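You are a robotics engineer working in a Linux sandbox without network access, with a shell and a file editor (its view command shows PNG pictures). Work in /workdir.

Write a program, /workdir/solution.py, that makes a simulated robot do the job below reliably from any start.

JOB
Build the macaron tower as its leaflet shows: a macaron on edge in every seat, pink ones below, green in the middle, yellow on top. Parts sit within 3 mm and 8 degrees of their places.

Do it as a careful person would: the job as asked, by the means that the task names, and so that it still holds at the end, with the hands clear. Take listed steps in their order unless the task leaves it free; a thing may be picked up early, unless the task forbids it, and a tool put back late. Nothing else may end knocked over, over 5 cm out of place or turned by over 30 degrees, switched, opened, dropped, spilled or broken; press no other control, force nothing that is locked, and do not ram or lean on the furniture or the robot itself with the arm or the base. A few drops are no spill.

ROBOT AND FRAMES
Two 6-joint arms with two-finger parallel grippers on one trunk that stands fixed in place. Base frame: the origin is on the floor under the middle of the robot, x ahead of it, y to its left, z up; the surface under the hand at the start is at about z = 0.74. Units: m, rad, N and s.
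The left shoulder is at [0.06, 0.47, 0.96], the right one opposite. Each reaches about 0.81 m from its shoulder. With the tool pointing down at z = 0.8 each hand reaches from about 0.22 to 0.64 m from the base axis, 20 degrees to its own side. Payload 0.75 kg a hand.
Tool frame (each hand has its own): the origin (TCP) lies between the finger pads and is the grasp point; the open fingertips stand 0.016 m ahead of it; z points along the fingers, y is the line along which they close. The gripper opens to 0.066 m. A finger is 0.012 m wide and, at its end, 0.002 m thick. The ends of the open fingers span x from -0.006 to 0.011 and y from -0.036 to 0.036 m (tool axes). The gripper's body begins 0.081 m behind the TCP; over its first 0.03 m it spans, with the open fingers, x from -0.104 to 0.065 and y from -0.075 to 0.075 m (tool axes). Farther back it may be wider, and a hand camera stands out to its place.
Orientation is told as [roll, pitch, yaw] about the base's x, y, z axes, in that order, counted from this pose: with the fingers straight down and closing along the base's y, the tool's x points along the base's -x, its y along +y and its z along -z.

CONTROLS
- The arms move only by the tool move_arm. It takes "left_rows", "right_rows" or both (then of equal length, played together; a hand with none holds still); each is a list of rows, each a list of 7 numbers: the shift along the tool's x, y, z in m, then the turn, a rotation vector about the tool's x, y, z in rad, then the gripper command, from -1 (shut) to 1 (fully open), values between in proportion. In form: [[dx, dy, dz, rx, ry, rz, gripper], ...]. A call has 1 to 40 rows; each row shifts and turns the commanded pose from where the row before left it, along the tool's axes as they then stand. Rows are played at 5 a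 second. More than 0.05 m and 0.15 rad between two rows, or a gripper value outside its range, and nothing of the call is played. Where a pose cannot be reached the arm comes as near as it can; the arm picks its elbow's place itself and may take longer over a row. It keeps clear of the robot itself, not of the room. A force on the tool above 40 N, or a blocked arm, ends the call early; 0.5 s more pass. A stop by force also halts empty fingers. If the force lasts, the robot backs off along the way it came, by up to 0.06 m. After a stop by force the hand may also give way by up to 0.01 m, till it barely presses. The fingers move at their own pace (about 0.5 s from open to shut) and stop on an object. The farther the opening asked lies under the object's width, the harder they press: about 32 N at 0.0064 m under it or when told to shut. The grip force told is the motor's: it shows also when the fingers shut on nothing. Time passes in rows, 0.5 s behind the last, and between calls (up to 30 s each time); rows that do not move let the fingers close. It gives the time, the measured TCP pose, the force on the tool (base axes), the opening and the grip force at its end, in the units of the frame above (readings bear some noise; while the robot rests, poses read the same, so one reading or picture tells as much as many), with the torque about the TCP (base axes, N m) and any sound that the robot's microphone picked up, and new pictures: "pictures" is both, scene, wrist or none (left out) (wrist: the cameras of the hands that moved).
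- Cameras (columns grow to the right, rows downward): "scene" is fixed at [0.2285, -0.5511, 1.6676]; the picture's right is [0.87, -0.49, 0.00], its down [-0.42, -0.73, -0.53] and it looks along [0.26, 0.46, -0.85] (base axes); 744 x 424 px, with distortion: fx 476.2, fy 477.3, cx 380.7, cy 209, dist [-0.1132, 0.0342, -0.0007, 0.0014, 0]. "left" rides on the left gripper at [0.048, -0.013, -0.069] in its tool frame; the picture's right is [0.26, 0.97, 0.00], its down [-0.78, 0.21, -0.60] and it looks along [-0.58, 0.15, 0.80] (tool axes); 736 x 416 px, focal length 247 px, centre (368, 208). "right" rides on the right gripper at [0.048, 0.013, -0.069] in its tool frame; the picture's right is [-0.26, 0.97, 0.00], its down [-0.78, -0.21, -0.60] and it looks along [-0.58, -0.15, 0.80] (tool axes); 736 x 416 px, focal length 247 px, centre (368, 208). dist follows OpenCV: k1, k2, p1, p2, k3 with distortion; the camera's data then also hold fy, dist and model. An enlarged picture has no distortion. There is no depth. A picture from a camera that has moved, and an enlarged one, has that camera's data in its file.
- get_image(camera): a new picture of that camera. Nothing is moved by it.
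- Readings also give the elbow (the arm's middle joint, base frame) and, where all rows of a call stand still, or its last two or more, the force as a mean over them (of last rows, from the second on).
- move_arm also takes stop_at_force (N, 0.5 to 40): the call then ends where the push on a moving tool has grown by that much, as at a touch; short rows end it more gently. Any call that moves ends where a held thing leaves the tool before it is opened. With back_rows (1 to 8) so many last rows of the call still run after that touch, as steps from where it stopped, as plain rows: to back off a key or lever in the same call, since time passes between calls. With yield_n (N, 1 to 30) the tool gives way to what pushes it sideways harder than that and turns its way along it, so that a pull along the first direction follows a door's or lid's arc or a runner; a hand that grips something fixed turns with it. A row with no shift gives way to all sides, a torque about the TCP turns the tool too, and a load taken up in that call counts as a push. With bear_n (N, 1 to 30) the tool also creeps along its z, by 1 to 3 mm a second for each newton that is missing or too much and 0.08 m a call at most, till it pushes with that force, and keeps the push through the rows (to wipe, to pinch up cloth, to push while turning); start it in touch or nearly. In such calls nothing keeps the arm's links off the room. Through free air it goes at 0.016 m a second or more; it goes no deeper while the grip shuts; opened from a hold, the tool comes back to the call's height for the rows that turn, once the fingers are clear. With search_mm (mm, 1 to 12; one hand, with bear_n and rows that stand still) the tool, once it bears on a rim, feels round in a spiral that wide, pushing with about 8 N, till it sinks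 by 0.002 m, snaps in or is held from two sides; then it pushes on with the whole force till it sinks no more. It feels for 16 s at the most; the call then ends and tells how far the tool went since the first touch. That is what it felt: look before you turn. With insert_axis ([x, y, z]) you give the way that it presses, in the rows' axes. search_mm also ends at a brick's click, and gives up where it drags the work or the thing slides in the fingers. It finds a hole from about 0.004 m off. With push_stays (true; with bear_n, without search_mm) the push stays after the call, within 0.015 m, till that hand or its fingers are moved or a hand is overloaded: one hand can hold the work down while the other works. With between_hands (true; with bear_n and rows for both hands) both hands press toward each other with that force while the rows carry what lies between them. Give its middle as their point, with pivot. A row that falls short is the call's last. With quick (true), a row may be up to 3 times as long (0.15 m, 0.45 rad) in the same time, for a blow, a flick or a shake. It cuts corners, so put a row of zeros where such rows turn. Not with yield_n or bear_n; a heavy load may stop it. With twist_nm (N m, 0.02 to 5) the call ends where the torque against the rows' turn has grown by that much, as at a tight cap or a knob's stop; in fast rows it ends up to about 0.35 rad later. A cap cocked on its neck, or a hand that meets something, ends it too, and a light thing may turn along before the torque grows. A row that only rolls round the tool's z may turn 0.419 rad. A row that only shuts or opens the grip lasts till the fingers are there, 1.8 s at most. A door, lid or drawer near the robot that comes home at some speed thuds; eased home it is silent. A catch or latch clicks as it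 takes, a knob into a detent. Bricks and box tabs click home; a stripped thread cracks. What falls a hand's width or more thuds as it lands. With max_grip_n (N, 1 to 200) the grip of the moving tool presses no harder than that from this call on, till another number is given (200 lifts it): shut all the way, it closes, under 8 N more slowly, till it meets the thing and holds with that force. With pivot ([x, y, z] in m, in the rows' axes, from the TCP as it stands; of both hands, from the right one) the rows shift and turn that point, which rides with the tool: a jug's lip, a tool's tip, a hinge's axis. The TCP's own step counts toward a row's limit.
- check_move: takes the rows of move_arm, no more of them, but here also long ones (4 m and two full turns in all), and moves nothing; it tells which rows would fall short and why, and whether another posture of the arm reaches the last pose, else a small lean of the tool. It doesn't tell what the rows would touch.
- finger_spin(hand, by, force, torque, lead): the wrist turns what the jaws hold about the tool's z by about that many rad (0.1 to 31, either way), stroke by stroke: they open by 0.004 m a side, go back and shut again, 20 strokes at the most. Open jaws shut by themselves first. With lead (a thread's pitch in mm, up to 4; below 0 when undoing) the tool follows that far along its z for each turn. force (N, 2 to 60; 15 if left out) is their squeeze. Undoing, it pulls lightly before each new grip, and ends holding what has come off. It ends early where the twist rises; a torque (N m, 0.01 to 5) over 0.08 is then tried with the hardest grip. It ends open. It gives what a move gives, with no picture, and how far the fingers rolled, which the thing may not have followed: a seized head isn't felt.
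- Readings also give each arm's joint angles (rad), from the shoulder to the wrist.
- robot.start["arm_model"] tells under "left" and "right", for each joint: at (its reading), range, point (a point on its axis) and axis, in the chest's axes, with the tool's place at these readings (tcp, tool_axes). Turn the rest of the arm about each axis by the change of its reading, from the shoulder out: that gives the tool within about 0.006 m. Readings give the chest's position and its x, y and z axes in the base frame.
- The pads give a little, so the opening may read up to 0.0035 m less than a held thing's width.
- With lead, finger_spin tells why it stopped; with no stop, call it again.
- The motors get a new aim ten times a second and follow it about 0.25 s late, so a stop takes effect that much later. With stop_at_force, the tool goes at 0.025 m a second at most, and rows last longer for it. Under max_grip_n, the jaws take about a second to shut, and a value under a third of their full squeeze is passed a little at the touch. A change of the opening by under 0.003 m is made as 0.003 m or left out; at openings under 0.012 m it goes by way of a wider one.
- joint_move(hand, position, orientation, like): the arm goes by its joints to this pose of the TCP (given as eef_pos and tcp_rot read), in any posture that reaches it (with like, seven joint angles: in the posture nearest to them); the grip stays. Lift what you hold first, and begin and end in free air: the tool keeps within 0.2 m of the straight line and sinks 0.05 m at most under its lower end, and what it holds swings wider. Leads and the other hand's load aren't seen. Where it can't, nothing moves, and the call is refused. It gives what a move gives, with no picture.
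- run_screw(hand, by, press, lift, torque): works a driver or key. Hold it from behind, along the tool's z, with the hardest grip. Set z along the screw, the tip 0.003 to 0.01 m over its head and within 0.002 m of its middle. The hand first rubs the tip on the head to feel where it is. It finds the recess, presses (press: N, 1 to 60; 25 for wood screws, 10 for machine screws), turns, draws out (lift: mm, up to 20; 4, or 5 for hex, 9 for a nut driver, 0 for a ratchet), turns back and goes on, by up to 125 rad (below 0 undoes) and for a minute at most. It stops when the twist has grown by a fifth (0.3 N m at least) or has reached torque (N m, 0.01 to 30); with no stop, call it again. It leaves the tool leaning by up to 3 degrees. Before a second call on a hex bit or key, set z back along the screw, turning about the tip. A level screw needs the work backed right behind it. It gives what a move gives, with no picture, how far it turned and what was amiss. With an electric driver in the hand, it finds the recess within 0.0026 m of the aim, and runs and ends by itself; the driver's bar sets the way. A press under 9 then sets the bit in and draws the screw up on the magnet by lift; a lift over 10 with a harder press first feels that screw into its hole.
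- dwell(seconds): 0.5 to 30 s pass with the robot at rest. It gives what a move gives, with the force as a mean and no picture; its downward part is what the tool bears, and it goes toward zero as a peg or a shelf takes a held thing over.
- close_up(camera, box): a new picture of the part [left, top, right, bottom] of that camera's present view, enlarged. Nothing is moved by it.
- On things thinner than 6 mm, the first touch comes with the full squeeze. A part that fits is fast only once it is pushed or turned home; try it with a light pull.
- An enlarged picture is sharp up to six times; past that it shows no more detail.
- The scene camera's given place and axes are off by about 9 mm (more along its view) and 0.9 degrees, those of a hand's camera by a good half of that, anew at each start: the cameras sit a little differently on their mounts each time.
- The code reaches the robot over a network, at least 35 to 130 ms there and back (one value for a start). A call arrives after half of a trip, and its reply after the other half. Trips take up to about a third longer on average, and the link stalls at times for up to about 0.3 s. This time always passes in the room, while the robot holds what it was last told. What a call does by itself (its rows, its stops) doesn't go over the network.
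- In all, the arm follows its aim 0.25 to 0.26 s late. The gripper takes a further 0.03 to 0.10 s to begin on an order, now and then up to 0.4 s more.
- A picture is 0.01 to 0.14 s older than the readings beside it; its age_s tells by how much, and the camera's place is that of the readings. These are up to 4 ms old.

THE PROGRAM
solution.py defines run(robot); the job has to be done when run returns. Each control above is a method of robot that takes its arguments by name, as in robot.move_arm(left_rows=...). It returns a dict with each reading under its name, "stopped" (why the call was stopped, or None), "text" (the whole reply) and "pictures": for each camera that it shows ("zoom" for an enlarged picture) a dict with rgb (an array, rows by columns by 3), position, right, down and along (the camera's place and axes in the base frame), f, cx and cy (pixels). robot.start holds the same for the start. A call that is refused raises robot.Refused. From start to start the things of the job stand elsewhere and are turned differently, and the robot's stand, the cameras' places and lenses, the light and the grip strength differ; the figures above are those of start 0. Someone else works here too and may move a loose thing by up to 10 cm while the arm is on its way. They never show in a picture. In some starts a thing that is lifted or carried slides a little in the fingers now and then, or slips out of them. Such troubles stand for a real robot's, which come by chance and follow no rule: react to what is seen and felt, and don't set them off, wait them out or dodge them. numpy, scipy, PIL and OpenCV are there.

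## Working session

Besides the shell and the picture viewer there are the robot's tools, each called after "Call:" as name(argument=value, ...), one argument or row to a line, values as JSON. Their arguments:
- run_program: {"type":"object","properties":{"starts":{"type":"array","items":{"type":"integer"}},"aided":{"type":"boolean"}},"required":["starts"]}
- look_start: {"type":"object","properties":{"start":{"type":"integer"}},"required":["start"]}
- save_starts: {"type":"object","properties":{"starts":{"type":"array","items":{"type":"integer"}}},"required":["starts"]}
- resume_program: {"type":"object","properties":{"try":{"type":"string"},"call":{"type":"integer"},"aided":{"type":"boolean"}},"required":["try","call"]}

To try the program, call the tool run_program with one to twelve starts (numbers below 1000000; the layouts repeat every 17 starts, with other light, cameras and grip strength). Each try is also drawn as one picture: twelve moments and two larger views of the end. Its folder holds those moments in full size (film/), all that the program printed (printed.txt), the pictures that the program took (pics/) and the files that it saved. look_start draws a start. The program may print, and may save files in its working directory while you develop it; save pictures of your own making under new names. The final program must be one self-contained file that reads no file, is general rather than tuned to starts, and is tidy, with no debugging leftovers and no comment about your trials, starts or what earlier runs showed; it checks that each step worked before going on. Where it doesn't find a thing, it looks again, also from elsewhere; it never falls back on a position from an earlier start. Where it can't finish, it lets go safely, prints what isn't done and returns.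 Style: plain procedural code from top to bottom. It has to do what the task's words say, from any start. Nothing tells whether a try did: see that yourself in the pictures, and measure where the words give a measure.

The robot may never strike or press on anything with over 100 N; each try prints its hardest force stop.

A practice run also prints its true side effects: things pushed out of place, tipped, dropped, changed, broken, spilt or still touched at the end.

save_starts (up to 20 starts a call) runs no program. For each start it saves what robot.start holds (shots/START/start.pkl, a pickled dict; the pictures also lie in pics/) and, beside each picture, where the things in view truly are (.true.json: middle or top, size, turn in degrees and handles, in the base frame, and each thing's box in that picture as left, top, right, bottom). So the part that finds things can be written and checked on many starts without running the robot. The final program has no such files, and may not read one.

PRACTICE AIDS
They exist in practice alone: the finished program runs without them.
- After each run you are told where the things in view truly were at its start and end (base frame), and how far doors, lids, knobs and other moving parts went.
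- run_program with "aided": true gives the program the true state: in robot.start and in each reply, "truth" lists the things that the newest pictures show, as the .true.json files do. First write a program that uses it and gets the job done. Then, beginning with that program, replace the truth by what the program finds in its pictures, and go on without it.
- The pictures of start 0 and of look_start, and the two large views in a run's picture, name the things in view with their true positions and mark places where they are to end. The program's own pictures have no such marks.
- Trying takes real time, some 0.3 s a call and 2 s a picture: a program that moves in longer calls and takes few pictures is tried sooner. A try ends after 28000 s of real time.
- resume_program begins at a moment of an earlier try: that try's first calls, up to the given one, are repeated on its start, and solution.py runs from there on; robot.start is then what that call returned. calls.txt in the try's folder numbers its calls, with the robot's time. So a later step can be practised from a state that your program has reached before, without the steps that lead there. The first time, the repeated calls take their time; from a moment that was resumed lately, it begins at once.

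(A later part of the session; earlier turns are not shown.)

```bash
cd /workdir; cp -r src bak/src_043; python3 dev/final.py; awk 'length>120' solution.py; cat solution.py | sed -n 1,620p
```

```text
unused view in find
unused view in stack
unused view in stack
1638 lines; longest 120 ; over 125: 0
"""Builds the macaron tower: base, nine pink, middle tier, six green, top tier, three yellow.

The parts are found by fitting models of their edges to the pictures. Near a part the hand's own camera measures it
against the fingers, which takes out the error of the arm's readings. Every macaron and tier is looked at again once
it is let go, and a macaron that has gone missing is searched for and picked up."""

import functools
import heapq

import cv2
import numpy as np
from scipy.spatial import ConvexHull
from scipy.spatial.transform import Rotation

MM = 0.001
DEG = np.pi / 180
UP = np.array([0, 0, 1.0])


# ---------------------------------------------------------------- poses (4 x 4 matrices)

def pose(shift=(0, 0, 0), turn=(0, 0, 0)):
    T = np.eye(4)
    T[:3, :3] = Rotation.from_rotvec(np.array(turn, float)).as_matrix()
    T[:3, 3] = shift
    return T


def rot_x(angle):
    return pose(turn=(angle, 0, 0))


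def rot_y(angle):
    return pose(turn=(0, angle, 0))


def rot_z(angle):
    return pose(turn=(0, 0, angle))


def inv(T):
    return np.linalg.inv(T)


def apply(T, points):
    return np.asarray(points) @ T[:3, :3].T + T[:3, 3]


def turn_of(T):
    return Rotation.from_matrix(T[:3, :3]).as_rotvec()


def yaw_of(T):
    return np.arctan2(T[1, 0] - T[0, 1], T[0, 0] + T[1, 1])


def norm(v):
    return np.linalg.norm(v, axis=-1)


def raised(T, height):
    return pose((0, 0, height)) @ T


def azimuth_of(v):
    return np.arctan2(v[1], v[0])


# ---------------------------------------------------------------- shapes made of convex solids

def lathe(profile, sides):
    """Corners of a solid of revolution about z, from (radius, height) pairs in mm."""
    a = np.arange(sides) * 2 * np.pi / sides
    return np.vstack([np.c_[r * np.cos(a), r * np.sin(a), np.full(sides, z)] for r, z in profile]) * MM


def box(x, y, z):
    return np.array([(a, b, c) for a in x for b in y for c in z]) * MM


def shape(solids, spacing=2.5 * MM, crease=35 * DEG, contrast=5):
    """The planes of convex solids, and points along their edges.

    Each edge point has its place, its direction, the normals on both sides, whether it is a crease, its weight,
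    and the contrast from which an edge in a picture counts for it."""
    hulls, parts = [], []
    for corners in solids:
        hull = ConvexHull(corners)
        middle = corners.mean(0)
        hulls.append((np.unique(hull.equations.round(6), axis=0), middle, norm(corners - middle).max()))
        face, side = np.nonzero(hull.neighbors > np.arange(len(hull.neighbors))[:, None])
        n1, n2 = hull.equations[face, :3], hull.equations[hull.neighbors[face, side], :3]
        a, b = corners[hull.simplices[face, (side + 1) % 3]], corners[hull.simplices[face, (side + 2) % 3]]
        count = np.where((n1 * n2).sum(1) < 0.99999, np.maximum(1, np.round(norm(b - a) / spacing)), 0).astype(int)
        k = np.repeat(np.arange(len(count)), count)
        along = np.concatenate([(np.arange(n) + 0.5) / n for n in count if n])[:, None]
        parts.append(np.c_[a[k] + along * (b - a)[k], ((b - a) / norm(b - a)[:, None])[k], n1[k], n2[k],
                           (n1 * n2).sum(1)[k] < np.cos(crease), np.minimum(1, norm(b - a)[k] / count[k] / spacing),
                           np.full(len(k), contrast)])
    return {'hulls': hulls, 'edges': np.vstack(parts)}


def blank(form):
    """A shape that hides what is behind it, but whose own edges are not looked for."""
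    return {'hulls': form['hulls'], 'edges': form['edges'][:0]}


def joined(pieces):
    """One shape from (shape, pose) pairs."""
    hulls, edges = [], []
    for form, T in pieces:
        hulls += [(planes @ inv(T), apply(T, middle), radius) for planes, middle, radius in form['hulls']]
        e = form['edges']
        edges.append(np.hstack([apply(T, e[:, :3]), *(e[:, k:k + 3] @ T[:3, :3].T for k in (3, 6, 9)), e[:, 12:]]))
    return {'hulls': hulls, 'edges': np.vstack(edges)}


def gaps(points, pieces, enough=0.03):
    """The distances from the points to the (shape, pose) pairs, counted up to enough; below 0 inside them."""
    least = np.full(len(points), enough)
    for form, T in pieces:
        p = apply(inv(T), points)
        for planes, middle, radius in form['hulls']:
            k = np.nonzero(norm(p - middle) < radius + enough)[0]
            least[k] = np.minimum(least[k], (p[k] @ planes[:, :3].T + planes[:, 3]).max(1))
    return least


def hidden(points, eye, pieces):
    """Which points are hidden from the eye by the (shape, pose) pairs."""
    result = np.zeros(len(points), bool)
    for form, T in pieces:
        p, e = apply(inv(T), points), apply(inv(T), eye)
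        ray = e - p
        for planes, middle, radius in form['hulls']:
            t = np.clip(((middle - p) * ray).sum(1) / (ray * ray).sum(1), 0, 1)
            k = np.nonzero((norm(p + t[:, None] * ray - middle) < radius) & ~result)[0]
            if len(k):
                slope = ray[k] @ planes[:, :3].T + 1e-12
                t = -(p[k] @ planes[:, :3].T + planes[:, 3] + 0.12 * MM) / slope
                result[k] = np.where(slope < 0, t, 0).max(1).clip(0) < np.where(slope > 0, t, 1).min(1).clip(None, 1)
    return result


def project(view, points):
    """Pixels and depths of points that are given in the frame of the view's camera pose."""
    p = apply(inv(view['pose']), points)
    depth = p[..., 2]
    return p[..., :2] / np.maximum(depth, 0.005)[..., None] * view['f'] + view['centre'], depth


def in_picture(view, pixels, margin=2):
    height, width = view['rgb'].shape[:2]
    return ((pixels > margin) & (pixels < [width - 1 - margin, height - 1 - margin])).all(-1)


def outline(view, form, T, others=(), margin=2):
    """The edge points of a shape that the view shows."""
    e = form['edges']
    eye = view['pose'][:3, 3]
    ray = apply(inv(T), eye) - e[:, :3]
    front1, front2 = (ray * e[:, 6:9]).sum(1) > 0, (ray * e[:, 9:12]).sum(1) > 0
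    e = e[(front1 ^ front2) | (front1 & (e[:, 12] > 0))]
    pixels, depth = project(view, apply(T, e[:, :3]))
    e = e[in_picture(view, pixels, margin) & (depth > 0.02)]
    return e[~hidden(apply(T, e[:, :3]), eye, [(form, T), *others])]


def view_of(picture):
    """A picture without distortion, with its camera's pose."""
    T = np.eye(4)
    T[:3, :3] = Rotation.from_matrix(np.c_[picture['right'], picture['down'], picture['along']]).as_matrix()
    T[:3, 3] = picture['position']
    rgb, f = np.ascontiguousarray(picture['rgb']), picture['f']
    centre = np.array([picture['cx'], picture['cy']]) - 0.5
    if picture.get('dist') is not None:
        given = np.array([[f, 0, centre[0]], [0, picture.get('fy', f), centre[1]], [0, 0, 1]])
        plain = np.array([[f, 0, centre[0]], [0, f, centre[1]], [0, 0, 1]])
        rgb = cv2.undistort(rgb, given, np.array(picture['dist'], float), None, plain)
    return {'rgb': rgb, 'pose': T, 'f': f, 'centre': centre}


def normals_of(view, points, directions):
    """Pixels of edge points, and the edges' normals in the picture."""
    pixels = project(view, points)[0]
    d = project(view, points + 0.2 * MM * directions)[0] - pixels
    return pixels, d[..., ::-1] * [-1, 1] / (norm(d)[..., None] + 1e-9)


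def edges_across(view, pixels, normals, reach, contrast):
    """Offsets and strengths (0 to 1) of the picture's edges along each normal."""
    if 'smooth' not in view:
        view['smooth'] = cv2.GaussianBlur(view['rgb'].astype(np.float32), (0, 0), 0.7)
    steps = np.arange(-reach - 2, reach + 2.1, 0.5)
    profile = 0
    for aside in (-1.5, 0, 1.5):
        at = (pixels + aside * normals[:, ::-1] * [-1, 1])[:, None] + steps[:, None] * normals[:, None]
        profile = profile + cv2.remap(view['smooth'], at.astype(np.float32), None, cv2.INTER_LINEAR,
                                      borderMode=cv2.BORDER_REPLICATE) / 3
    slope = norm(profile[:, 3:] - profile[:, :-3]) / 1.5
    before, here, after = slope[:, :-2], slope[:, 1:-1], slope[:, 2:]
    peak = (here > before) & (here >= after)
    offsets = steps[1:-4] + 0.75 + 0.25 * np.where(peak, (before - after) / (before - 2 * here + after - 1e-6), 0)
    return offsets, peak * here ** 2 / (here ** 2 + contrast[:, None] ** 2)


def match_table(offsets, strengths, grid, width):
    """For each edge point and each offset of the grid: the likeliest edge near it, and how well that bears it out."""
    strongest = np.argsort(-strengths, axis=1)[:, :8]
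    offsets, strengths = (np.take_along_axis(values, strongest, 1) for values in (offsets, strengths))
    best = (strengths[:, None] * np.exp(-0.5 * ((offsets[:, None] - grid[:, None]) / width) ** 2)).argmax(2)
    return np.take_along_axis(offsets, best, 1), np.take_along_axis(strengths, best, 1)


def stepped(T, step):
    """The pose T moved by a shift and a turn about its own axes."""
    return T @ pose(step[:3], step[3:])


def fit(view, form, T, spread, others=(), scatters=(4, 2, 0), blur=1):
    """Pulls a shape's edges onto the picture's edges; spread tells how far each of its six freedoms may go.

    Each round starts from many poses, scattered by so many pixels, and keeps the best.
    Gives the pose and the share of the outline that was found."""
    start, stiffness, dice = T, np.diag(1 / np.array(spread, float) ** 2), np.random.default_rng(0)
    for scatter in scatters:
        edges = outline(view, form, T, others)
        if len(edges) < 10:
            return T, 0
        points, weights, numbers = edges[:, :3], edges[:, 13], np.arange(len(edges))
        pixels, normals = normals_of(view, apply(T, points), edges[:, 3:6] @ T[:3, :3].T)
        J = np.array([((project(view, apply(stepped(T, step), points))[0] - pixels) * normals).sum(1)
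                      for step in np.eye(6) * 1e-5]).T / 1e-5
        reach = int(2.5 * scatter + 3 * blur)
        found, grid = edges_across(view, pixels, normals, reach, edges[:, 14]), np.arange(-reach, reach + 0.1, 0.5)
        gone = np.r_[(inv(start) @ T)[:3, 3], turn_of(inv(start) @ T)]
        cloud = inv(stiffness + 6 * J.T @ (J * weights[:, None]) / weights.sum() / (scatter + 0.01) ** 2)
        steps = dice.normal(size=(1 + int(20 * scatter), 6)) @ np.linalg.cholesky(cloud).T
        steps[0] = 0
        for width in np.array((2, 1.4, 1) if scatter else (1,)) * blur:
            offsets, strengths = match_table(*found, grid, width)
            for _ in range(4):
                moved = steps @ J.T
                k = (2 * (moved + reach)).round().astype(int).clip(0, len(grid) - 1)
                liking = weights * strengths[numbers, k] * np.exp(-0.5 * ((offsets[numbers, k] - moved) / width) ** 2)
                A = stiffness + (liking @ (J[:, :, None] * J[:, None]).reshape(-1, 36)).reshape(-1, 6, 6) / width ** 2
                b = (liking * offsets[numbers, k]) @ J / width ** 2 - stiffness @ gone
                steps = np.linalg.solve(A, b[..., None])[..., 0]
        best = (liking.sum(1) - 0.5 * ((gone + steps) ** 2 @ stiffness.diagonal())).argmax()
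        T, score = stepped(T, steps[best]), liking[best].sum() / (weights.sum() + 3)
    return T, score


def cube(reach, step):
    """Shifts on a grid, as far as reach along each axis."""
    line = np.arange(-round(reach / step), round(reach / step) + 1) * step
    return np.array(np.meshgrid(line, line, line)).reshape(3, -1).T


def best_of(fits):
    return max(fits, key=lambda result: result[1])


def edge_maps(view, blur):
    """For six directions, how near each pixel is to an edge across that direction."""
    grey = cv2.GaussianBlur(view['rgb'].astype(np.float32), (0, 0), 0.9)
    gx, gy = cv2.Sobel(grey, -1, 1, 0) / 8, cv2.Sobel(grey, -1, 0, 1) / 8
    whole = (gx ** 2 + gy ** 2).sum(2)
    maps = []
    for angle in np.arange(6) * np.pi / 6:
        c, s = np.cos(angle), np.sin(angle)
        part = ((gx * c + gy * s) ** 2).sum(2).astype(np.float32)
        beside = [cv2.warpAffine(part, np.array([[1, 0, k * c], [0, 1, k * s]]), part.shape[::-1]) for k in (-1, 1)]
        edge = ((part >= np.maximum(*beside)) * (part / (whole + 1e-6)) ** 4 * part / (part + 16)).astype(np.float32)
        near = np.minimum(1, cv2.GaussianBlur(edge, (0, 0), blur) * blur * 2.5)
        maps.append(near - 0.7 * cv2.GaussianBlur(near, (0, 0), 3 * blur))
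    return np.array(maps)


def edge_scores(view, maps, form, T, shifts, others=()):
    """How well the outline of a shape lies on the picture's edges when it is shifted from the pose T."""
    edges = outline(view, form, T, others, margin=-40)
    if len(edges) < 10:
        return np.zeros(len(shifts))
    edges = edges[np.searchsorted(np.cumsum(edges[:, 13]), np.linspace(0, edges[:, 13].sum(), 302)[1:-1])]
    points = apply(T, edges[:, :3])
    normals = normals_of(view, points, edges[:, 3:6] @ T[:3, :3].T)[1]
    direction = np.round(np.arctan2(normals[:, 1], normals[:, 0]) / (np.pi / 6)).astype(int) % 6
    into_camera = inv(view['pose']).astype(np.float32)
    p = apply(into_camera, points.astype(np.float32)) + (shifts.astype(np.float32) @ into_camera[:3, :3].T)[:, None]
    scale = view['f'] / np.maximum(p[..., 2], 0.005)
    column, row = ((p[..., k] * scale + (view['centre'][k] + 0.5)).astype(int) for k in (0, 1))
    inside = (column > 1) & (column < maps.shape[2] - 2) & (row > 1) & (row < maps.shape[1] - 2)
    return (maps[direction, row * inside, column * inside] * inside).sum(1) / (0.5 * inside.sum(1) + 150)


def search(view, form, T, reach, yaws, others=(), heights=(0,), step=3 * MM, count=3):
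    """The likeliest few poses of a shape that stands within reach of T, turned by one of the yaws."""
    maps = edge_maps(view, np.clip(0.5 * step * view['f'] / norm(T[:3, 3] - view['pose'][:3, 3]), 1, 6))
    tiles = int(np.ceil(reach / 0.07))
    middles = (2 * np.arange(tiles) + 1 - tiles) * reach / tiles
    line = np.arange(-reach / tiles, reach / tiles + step / 2, step)
    shifts = np.array([(x, y, z) for x in line for y in line for z in heights])
    starts = [pose((x, y, 0)) @ T @ rot_z(yaw) for x in middles for y in middles for yaw in yaws]
    scores = np.array([edge_scores(view, maps, form, start, shifts, others) for start in starts])
    places = np.array([start[:3, 3] + shifts for start in starts])
    poses = []
    for _ in range(count):
        i, k = np.unravel_index(scores.argmax(), scores.shape)
        poses.append(pose(shifts[k]) @ starts[i])
        scores[norm((places - places[i, k])[..., :2]) < max(2.5 * step, reach / 10)] = -1
    return poses


# ---------------------------------------------------------------- the parts (sizes in mm)

TABLE = 0.74
LEAN = 10 * DEG
MACARON_RADIUS = 20.5 * MM


def pocket(back_height):
    """A seat: x runs along it, y through the macaron's faces, z up from its floor."""
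    walls = [np.array([(x, side * y, z) for x in (-20.4, 20.4)
                       for y, z in ((12.35, -3), (15.1, -3), (15.1, height), (12.35, height - 2))]) * MM
             for side, height in ((-1, back_height), (1, 10.75))]
    ends = [np.array([(side * x, y, z) for y in (-12.35, 12.35)
                      for x, z in ((9.7, 0), (9.7, -3), (20.4, -3), (20.4, 10.75))]) * MM for side in (-1, 1)]
    return walls + ends


def peg(height):
    """The three-cornered peg on a column; one of its long faces looks along x."""
    return np.vstack([apply(rot_z(k * 120 * DEG), np.array([(6 - cut, side * (5.77 - 0.577 * cut), height + z)]) * MM)
                      for cut, z in ((0, 0), (0, 9.5), (1.8, 12)) for k in range(3) for side in (-1, 1)])


def tier(name, count, first, ring, floor, radius, column, solids):
    floors = [rot_z((first + 360 * k / count - 90) * DEG) @ pose((0, ring * MM, floor * MM)) @ rot_x(LEAN)
              for k in range(count)]
    solids = solids + [lathe([(16.1, floor - 3.3), (14, column)], 32)]
    solids += [apply(T, solid) for T in floors for solid in pocket(17.75)]
    return {'name': name, 'shape': shape(solids), 'radius': radius * MM, 'column': column * MM,
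            'period': 360 / count * DEG, 'height': (column + 12) * MM,
            'seats': [T @ pose((0, 0, MACARON_RADIUS)) for T in floors]}


BASE = tier('base', 9, 30, 82, 18.4, 107, 68,
            [lathe([(107, 0), (107, 7.7), (103, 12)], 72), lathe([(98.3, 12), (98.3, 15)], 72), peg(68)])
MIDDLE = tier('middle tier', 6, 0, 58, 6.3, 78, 56, [lathe([(78, 0), (78, 3)], 72), peg(56)])
TOP = tier('top tier', 3, 30, 36, 6.3, 57, 56,
           [lathe([(57.1, 0), (57.1, 3)], 72), lathe([(8, 56), (6, 60)], 24),
            lathe([(6, 60), (10.6, 67.7), (5.3, 77.7)], 24)])
TOP['height'] = 78 * MM
PEG = shape([peg(0)], 1 * MM, contrast=3)


MACARON_SOLID = apply(rot_x(90 * DEG), lathe([(r, side * z) for side in (-1, 1) for r, z in (
    (7, 11.5), (13, 11.15), (17.2, 9.9), (20.1, 7.6), (20.7, 5.7))], 32))
MACARON = shape([MACARON_SOLID], crease=90 * DEG, contrast=15)
SHELL = ((7, 11.5), (13, 11.2), (17.2, 9.9), (20.3, 7.7), (20.9, 3.2))
FILLING = ((17, -3.2), (17, 3.2))
LONE_MACARON = shape([apply(rot_x(90 * DEG), lathe(profile, 32))
                      for profile in (SHELL, [(r, -z) for r, z in SHELL], FILLING)], 1.5 * MM, 60 * DEG, 6)
SLOTS = [pose((x * 45.8 * MM, y * 51.9 * MM, 27.5 * MM)) for x in (-1, 0, 1) for y in (-1, 0, 1)]
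SLOT_WALLS = blank(shape([apply(raised(slot, -MACARON_RADIUS), solid) for slot in SLOTS for solid in pocket(10.75)]))
RACK = {'name': 'rack', 'radius': 104 * MM, 'period': np.pi, 'height': 48 * MM, 'seats': SLOTS,
        'shape': joined([(shape([box((-69.6, 69.6), (-77.2, 77.2), (0, 4.3))], contrast=10), np.eye(4)),
                         (SLOT_WALLS, np.eye(4))])}
STRAY = {'name': 'stray macaron', 'radius': MACARON_RADIUS, 'height': MACARON_RADIUS, 'seats': [np.eye(4)],
         'shape': {'hulls': [], 'edges': MACARON['edges'][:0]}}


def finger_solids(opening):
    """Both fingers in the tool frame."""
    def inner(z):
        return 0.111 * (16 - z)

    wedge = [(x, y, z) for x, outer, z in ((9.2, 1.6, 16), (-0.9, 1.6, 16), (19.7, 27.1, -39.2), (-28.8, 24.7, -58))
             for y in (inner(z), outer)]
    knuckle = [(x, y, z) for x, z in ((19.7, -39.2), (26.9, -45.3), (27.9, -49.3), (27.7, -53), (25.7, -55.8),
                                      (21.8, -58.5), (-10, -58.5)) for y in (inner(z), 26.7)]
    root = [(x, y, z) for x in (-30, 19) for y in (8, 27) for z in (-58, -81)]
    return [(np.array(solid) * MM + [0, opening / 2, 0]) * [1, side, 1]
            for side in (1, -1) for solid in (wedge, knuckle, root)]


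def finger_shape(opening):
    """The fingers, with those of their edges that the hand's own camera shows well."""
    form = shape(finger_solids(opening), 1.5 * MM)
    x, _, z = form['edges'][:, :3].T
    form['edges'] = form['edges'][(z > -0.036) | ((z > -0.057) & ((x > 0.0205) | (x < -0.021)))]
    return form


@functools.lru_cache
def hand_shape(opening):
    """The fingers with the gripper's body and the camera."""
    body = [box((-104, 65), (-40, 40), (-200, -81)), box((-40, 40), (-75, 75), (-111, -81)),
            box((35, 62), (-28, 28), (-81, -62))]
    return shape(finger_solids(opening) + body, 4 * MM)


# ---------------------------------------------------------------- the arms

FINGERS_DOWN = rot_y(np.pi)
LOWER_LIMITS = np.array([-3.05, -1.81, 0.2, -3.05, -1.83, -3.05])
UPPER_LIMITS = np.array([3.05, 1.22, 3.1, 3.05, 2.19, 3.05])
FULL_OPENING = 0.066


def tool_pose(hand, q):
    """Forward kinematics; both arms are counted with the right arm's signs."""
    return (pose(hand['shoulder']) @ rot_z(q[0]) @ rot_y(q[1]) @ pose((0.06, 0, 0.3)) @ rot_y(q[2])
            @ pose((0, 0, 0.3)) @ rot_z(q[3]) @ rot_y(q[4]) @ rot_z(q[5]) @ pose((0, 0, 0.1997)))


def joints_for(hand, T, like=None):
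    """Inverse kinematics with the elbow up and the wrist as near to like as can be.

    Beyond the arm's length the elbow angle comes out under its limit."""
    wrist = T[:3, 3] - 0.1997 * T[:3, 2] - hand['shoulder']
    upper, kink = np.hypot(0.06, 0.3), np.arctan2(0.06, 0.3)
    bend = np.arccos(np.clip((wrist @ wrist - upper ** 2 - 0.09) / (0.6 * upper), -1, 1))
    waist = np.arctan2(wrist[1], wrist[0])
    lift = np.arctan2(norm(wrist[:2]), wrist[2]) - np.arctan2(0.3 * np.sin(bend), upper + 0.3 * np.cos(bend)) - kink
    M = (rot_z(waist) @ rot_y(lift + bend + kink))[:3, :3].T @ T[:3, :3]
    postures = [np.array([waist, lift, bend + kink, np.arctan2(s * M[1, 2], s * M[0, 2]),
                          s * np.arccos(np.clip(M[2, 2], -1, 1)), np.arctan2(s * M[2, 1], -s * M[2, 0])])
                for s in (1, -1)]
    return min(postures, key=lambda q: abs(q[3] - (0 if like is None else like[3])))


def within_limits(q):
    return q.clip(LOWER_LIMITS + 0.002, UPPER_LIMITS - 0.002)


def note_readings(hand, reply):
    side = hand['side']
    T = np.eye(4)
    T[:3, :3] = Rotation.from_euler('xyz', reply[side + '_tcp_rot']).as_matrix()
    T[:3, 3] = reply[side + '_eef_pos']
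    like = np.delete(reply[side + '_joint angles'], 2) * np.where([1, 0, 0, 1, 0, 1], -hand['sign'], 1)
    hand.update(read=T @ FINGERS_DOWN, opening=reply[side + '_opening'], reply=reply)
    hand['q'] = joints_for(hand, hand['read'], like)


def new_hand(robot, side):
    start = robot.start
    hand = {'robot': robot, 'side': side, 'sign': 1 if side == 'left' else -1, 'grip': 1.0, 'bias': np.eye(4),
            'shoulder': np.array(start['chest position']) + start['arm_model'][side]['point'][1],
            'lag': np.array([[0, 14, 8, 0, 0, 0], [5, 13.5, 7.5, 2.5, 2, 5]]).T * 0.001,
            'doubt': np.array([np.diag([0.006, 0.003]) ** 2] * 6), 'anchored': False, 'held': None}
    note_readings(hand, start)
    lens = view_of(start['pictures'][side])
    hand.update(command=hand['read'], lens=lens, given=inv(hand['read']) @ lens['pose'])
    return hand


def play(hand, poses, **options):
    """Plays the commanded poses as rows; tells whether all were played."""
    for first in range(0, len(poses), 40):
        rows = []
        for T in poses[first:first + 40]:
            step = inv(hand['command']) @ T
            rows.append([*step[:3, 3].tolist(), *turn_of(step).tolist(), hand['grip']])
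            hand['command'] = T
        reply = hand['robot'].move_arm(**{hand['side'] + '_rows': rows}, **options)
        note_readings(hand, reply)
        if reply['stopped'] or 'out of reach' in reply['text']:
            hand.update(command=hand['read'], anchored=False)
            if 'left the tool' in reply['text']:
                hand['held'] = None
            return False
    return True


def anchor(hand):
    """Gives the arm its present pose outright, so that the rows count from a known command again."""
    robot, side = hand['robot'], hand['side']
    T = tool_pose(hand, within_limits(hand['q'] - hand['lag'][:, 0]))
    angles = Rotation.from_matrix((T @ FINGERS_DOWN)[:3, :3]).as_euler('xyz')
    try:
        reply = robot.joint_move(hand=side, position=T[:3, 3].tolist(), orientation=angles.tolist(),
                                 like=list(hand['reply'][side + '_joint angles']))
    except robot.Refused:
        return
    note_readings(hand, reply)
    hand.update(command=hand['read'] if reply['stopped'] else T, anchored=not reply['stopped'])


def rows_between(hand, q_from, q_to, speed):
    """Commanded poses along a straight line in joint space, at a speed of the TCP in m/s."""
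    line = [tool_pose(hand, q_from + (q_to - q_from) * t) for t in np.linspace(0, 1, 9)]
    steps = [inv(a) @ b for a, b in zip(line, line[1:])]
    count = int(8 * max(max(norm(s[:3, 3]) * 5 / speed, norm(turn_of(s)) / min(0.14, 2 * speed)) for s in steps)) + 1
    return [tool_pose(hand, q_from + (q_to - q_from) * k / count) for k in range(1, count + 1)]


def follow(hand, path, speed, learn=True, **options):
    """Takes the joints' readings along a path.

    A joint rests off its command by its sag, and by its friction against the way it came. Both are taken up
    beforehand, and a Kalman filter learns them from where the joint ends (but not from a stretched elbow)."""
    q, command, poses = hand['q'], joints_for(hand, hand['command'], hand['q']), []
    travelled = norm(path[-1][:3] - q[:3]) + 0.3 * np.abs(path[-1] - q)
    for goal in map(within_limits, path):
        way = np.c_[np.ones(6), -np.clip((goal - q) / 0.002, -1, 1)]
        lag = (hand['lag'] * way).sum(1)
        first, last = within_limits(q - lag), within_limits(goal - lag)
        poses += rows_between(hand, command, first, 0.2) + rows_between(hand, first, last, speed)
        q, command = goal, last
    played = play(hand, poses, **options)
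    if played and learn:
        hand['doubt'][:, 0, 0] += (0.01 * travelled) ** 2 + 0.0005 ** 2
        hand['doubt'][:, 1, 1] += (0.001 * travelled) ** 2
        spread = np.einsum('jab,jb->ja', hand['doubt'], way)
        variance = (spread * way).sum(1) + 0.002 ** 2
        gain = spread / variance[:, None]
        surprise, folding = hand['q'] - q, np.array([0, -0.5, 1, 0, -0.5, 0])
        surprise -= folding * surprise[2] * np.exp(-(q[2] / 0.7) ** 4)
        hand['lag'] += gain * surprise.clip(-3 * variance ** 0.5, 3 * variance ** 0.5)[:, None]
        hand['doubt'] -= gain[:, :, None] * spread[:, None, :]
    return played


def tool_now(hand):
    """Where the tool truly is, as far as the last look tells."""
    return hand['read'] @ hand['bias']


def corrected(hand):
    """Whether a look has told the error of the readings since the hand last travelled."""
    return not np.array_equal(hand['bias'], np.eye(4))


def joints_to(hand, T, like=None):
    return joints_for(hand, T @ inv(hand['bias']), hand['q'] if like is None else like)


def glide(hand, T, speed=0.04, **options):
    """A short move straight to a pose."""
    return follow(hand, [joints_to(hand, T)], speed, **options)


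def line_up(hand, T, onward, tolerance=1 * MM):
    """Comes to a pose so that every joint's friction is set for the move onward; tells whether nothing held it back."""
    goal = joints_to(hand, T)
    before = goal - np.where(joints_to(hand, onward) > goal, 0.005, -0.005)
    for _ in range(3):
        if not (follow(hand, [before], 0.05) and follow(hand, [goal], 0.05)):
            return False
        if norm((tool_now(hand) - T)[:3, 3]) < tolerance:
            break
    return norm((tool_now(hand) - T)[:3, 3]) < 8 * MM


def set_grip(hand, opening, force=200):
    hand['grip'] = float(np.clip(2 * opening / FULL_OPENING - 1, -1, 1))
    return play(hand, [hand['command']] * 3, max_grip_n=force)


def holds(hand):
    """Whether the fingers are still shut on what they took, though it may have slid; if not, they count as empty."""
    if hand['opening'] < 8 * MM:
        hand['held'] = None
    return hand['held'] is not None


def back_off(hand, way, distances):
    start = tool_now(hand)
    return all(glide(hand, pose(way * distance) @ start, max(0.04, 2 * distance)) for distance in distances)


def strain(hand, T):
    """How near the joints come to their limits at a pose, or the wrist to being straight; over 1 is too near."""
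    q = joints_for(hand, T)
    room = np.minimum(q - LOWER_LIMITS, UPPER_LIMITS - q) / [0.1, 0.1, 0.22, 1.3, 0.08, 0.2]
    return float(np.exp(1 - room.min()) + 0.7 * np.exp(-(q[4] / 0.3) ** 2))


def travel(hand, T, height, speed=0.2):
    """Goes up to a height, across, and down to a pose."""
    def high(P):
        return within_limits(joints_to(hand, raised(P, max(0, height - P[2, 3])), np.zeros(6)))

    hand['bias'] = np.eye(4)
    first, last = high(tool_now(hand)), high(T)
    if not hand['anchored']:
        follow(hand, [first], 0.1, learn=False)
        anchor(hand)
    middle = high(tool_pose(hand, (first + last) / 2))
    if np.abs(middle - (first + last) / 2).max() > 0.5:
        middle = (first + last) / 2
    return follow(hand, [first, middle, last, joints_to(hand, T, np.zeros(6))], speed)


def rest(hand, height, inward=10 * DEG):
    """Folds the arm in front of its shoulder."""
    T = pose((*hand['shoulder'][:2], 1.0)) @ rot_z(-hand['sign'] * inward) @ pose((0.26, 0, 0)) @ FINGERS_DOWN
    return norm((tool_now(hand) - T)[:3, 3]) < 0.03 or travel(hand, T, height, 0.25)


# ---------------------------------------------------------------- the things, and seeing them

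UPRIGHT_SPREAD = [0.01, 0.01, 0.004, 0.01, 0.01, 0.1]
# Shares of an outline that have to be found; a rack also fits fairly well when it is off by a whole slot.
SEEN, WELL_SEEN, RACK_WELL_SEEN = 0.42, 0.52, 0.72


def new_thing(kind, T, colour=None):
    """A thing knows the colours in its seats, and the group with which it is stacked."""
    thing = {**kind, 'pose': T, 'filled': [colour] * len(kind['seats']), 'fallen': kind is STRAY}
    thing['group'] = [thing]
    return thing


def is_stray(thing):
    return thing['name'] == STRAY['name']
```

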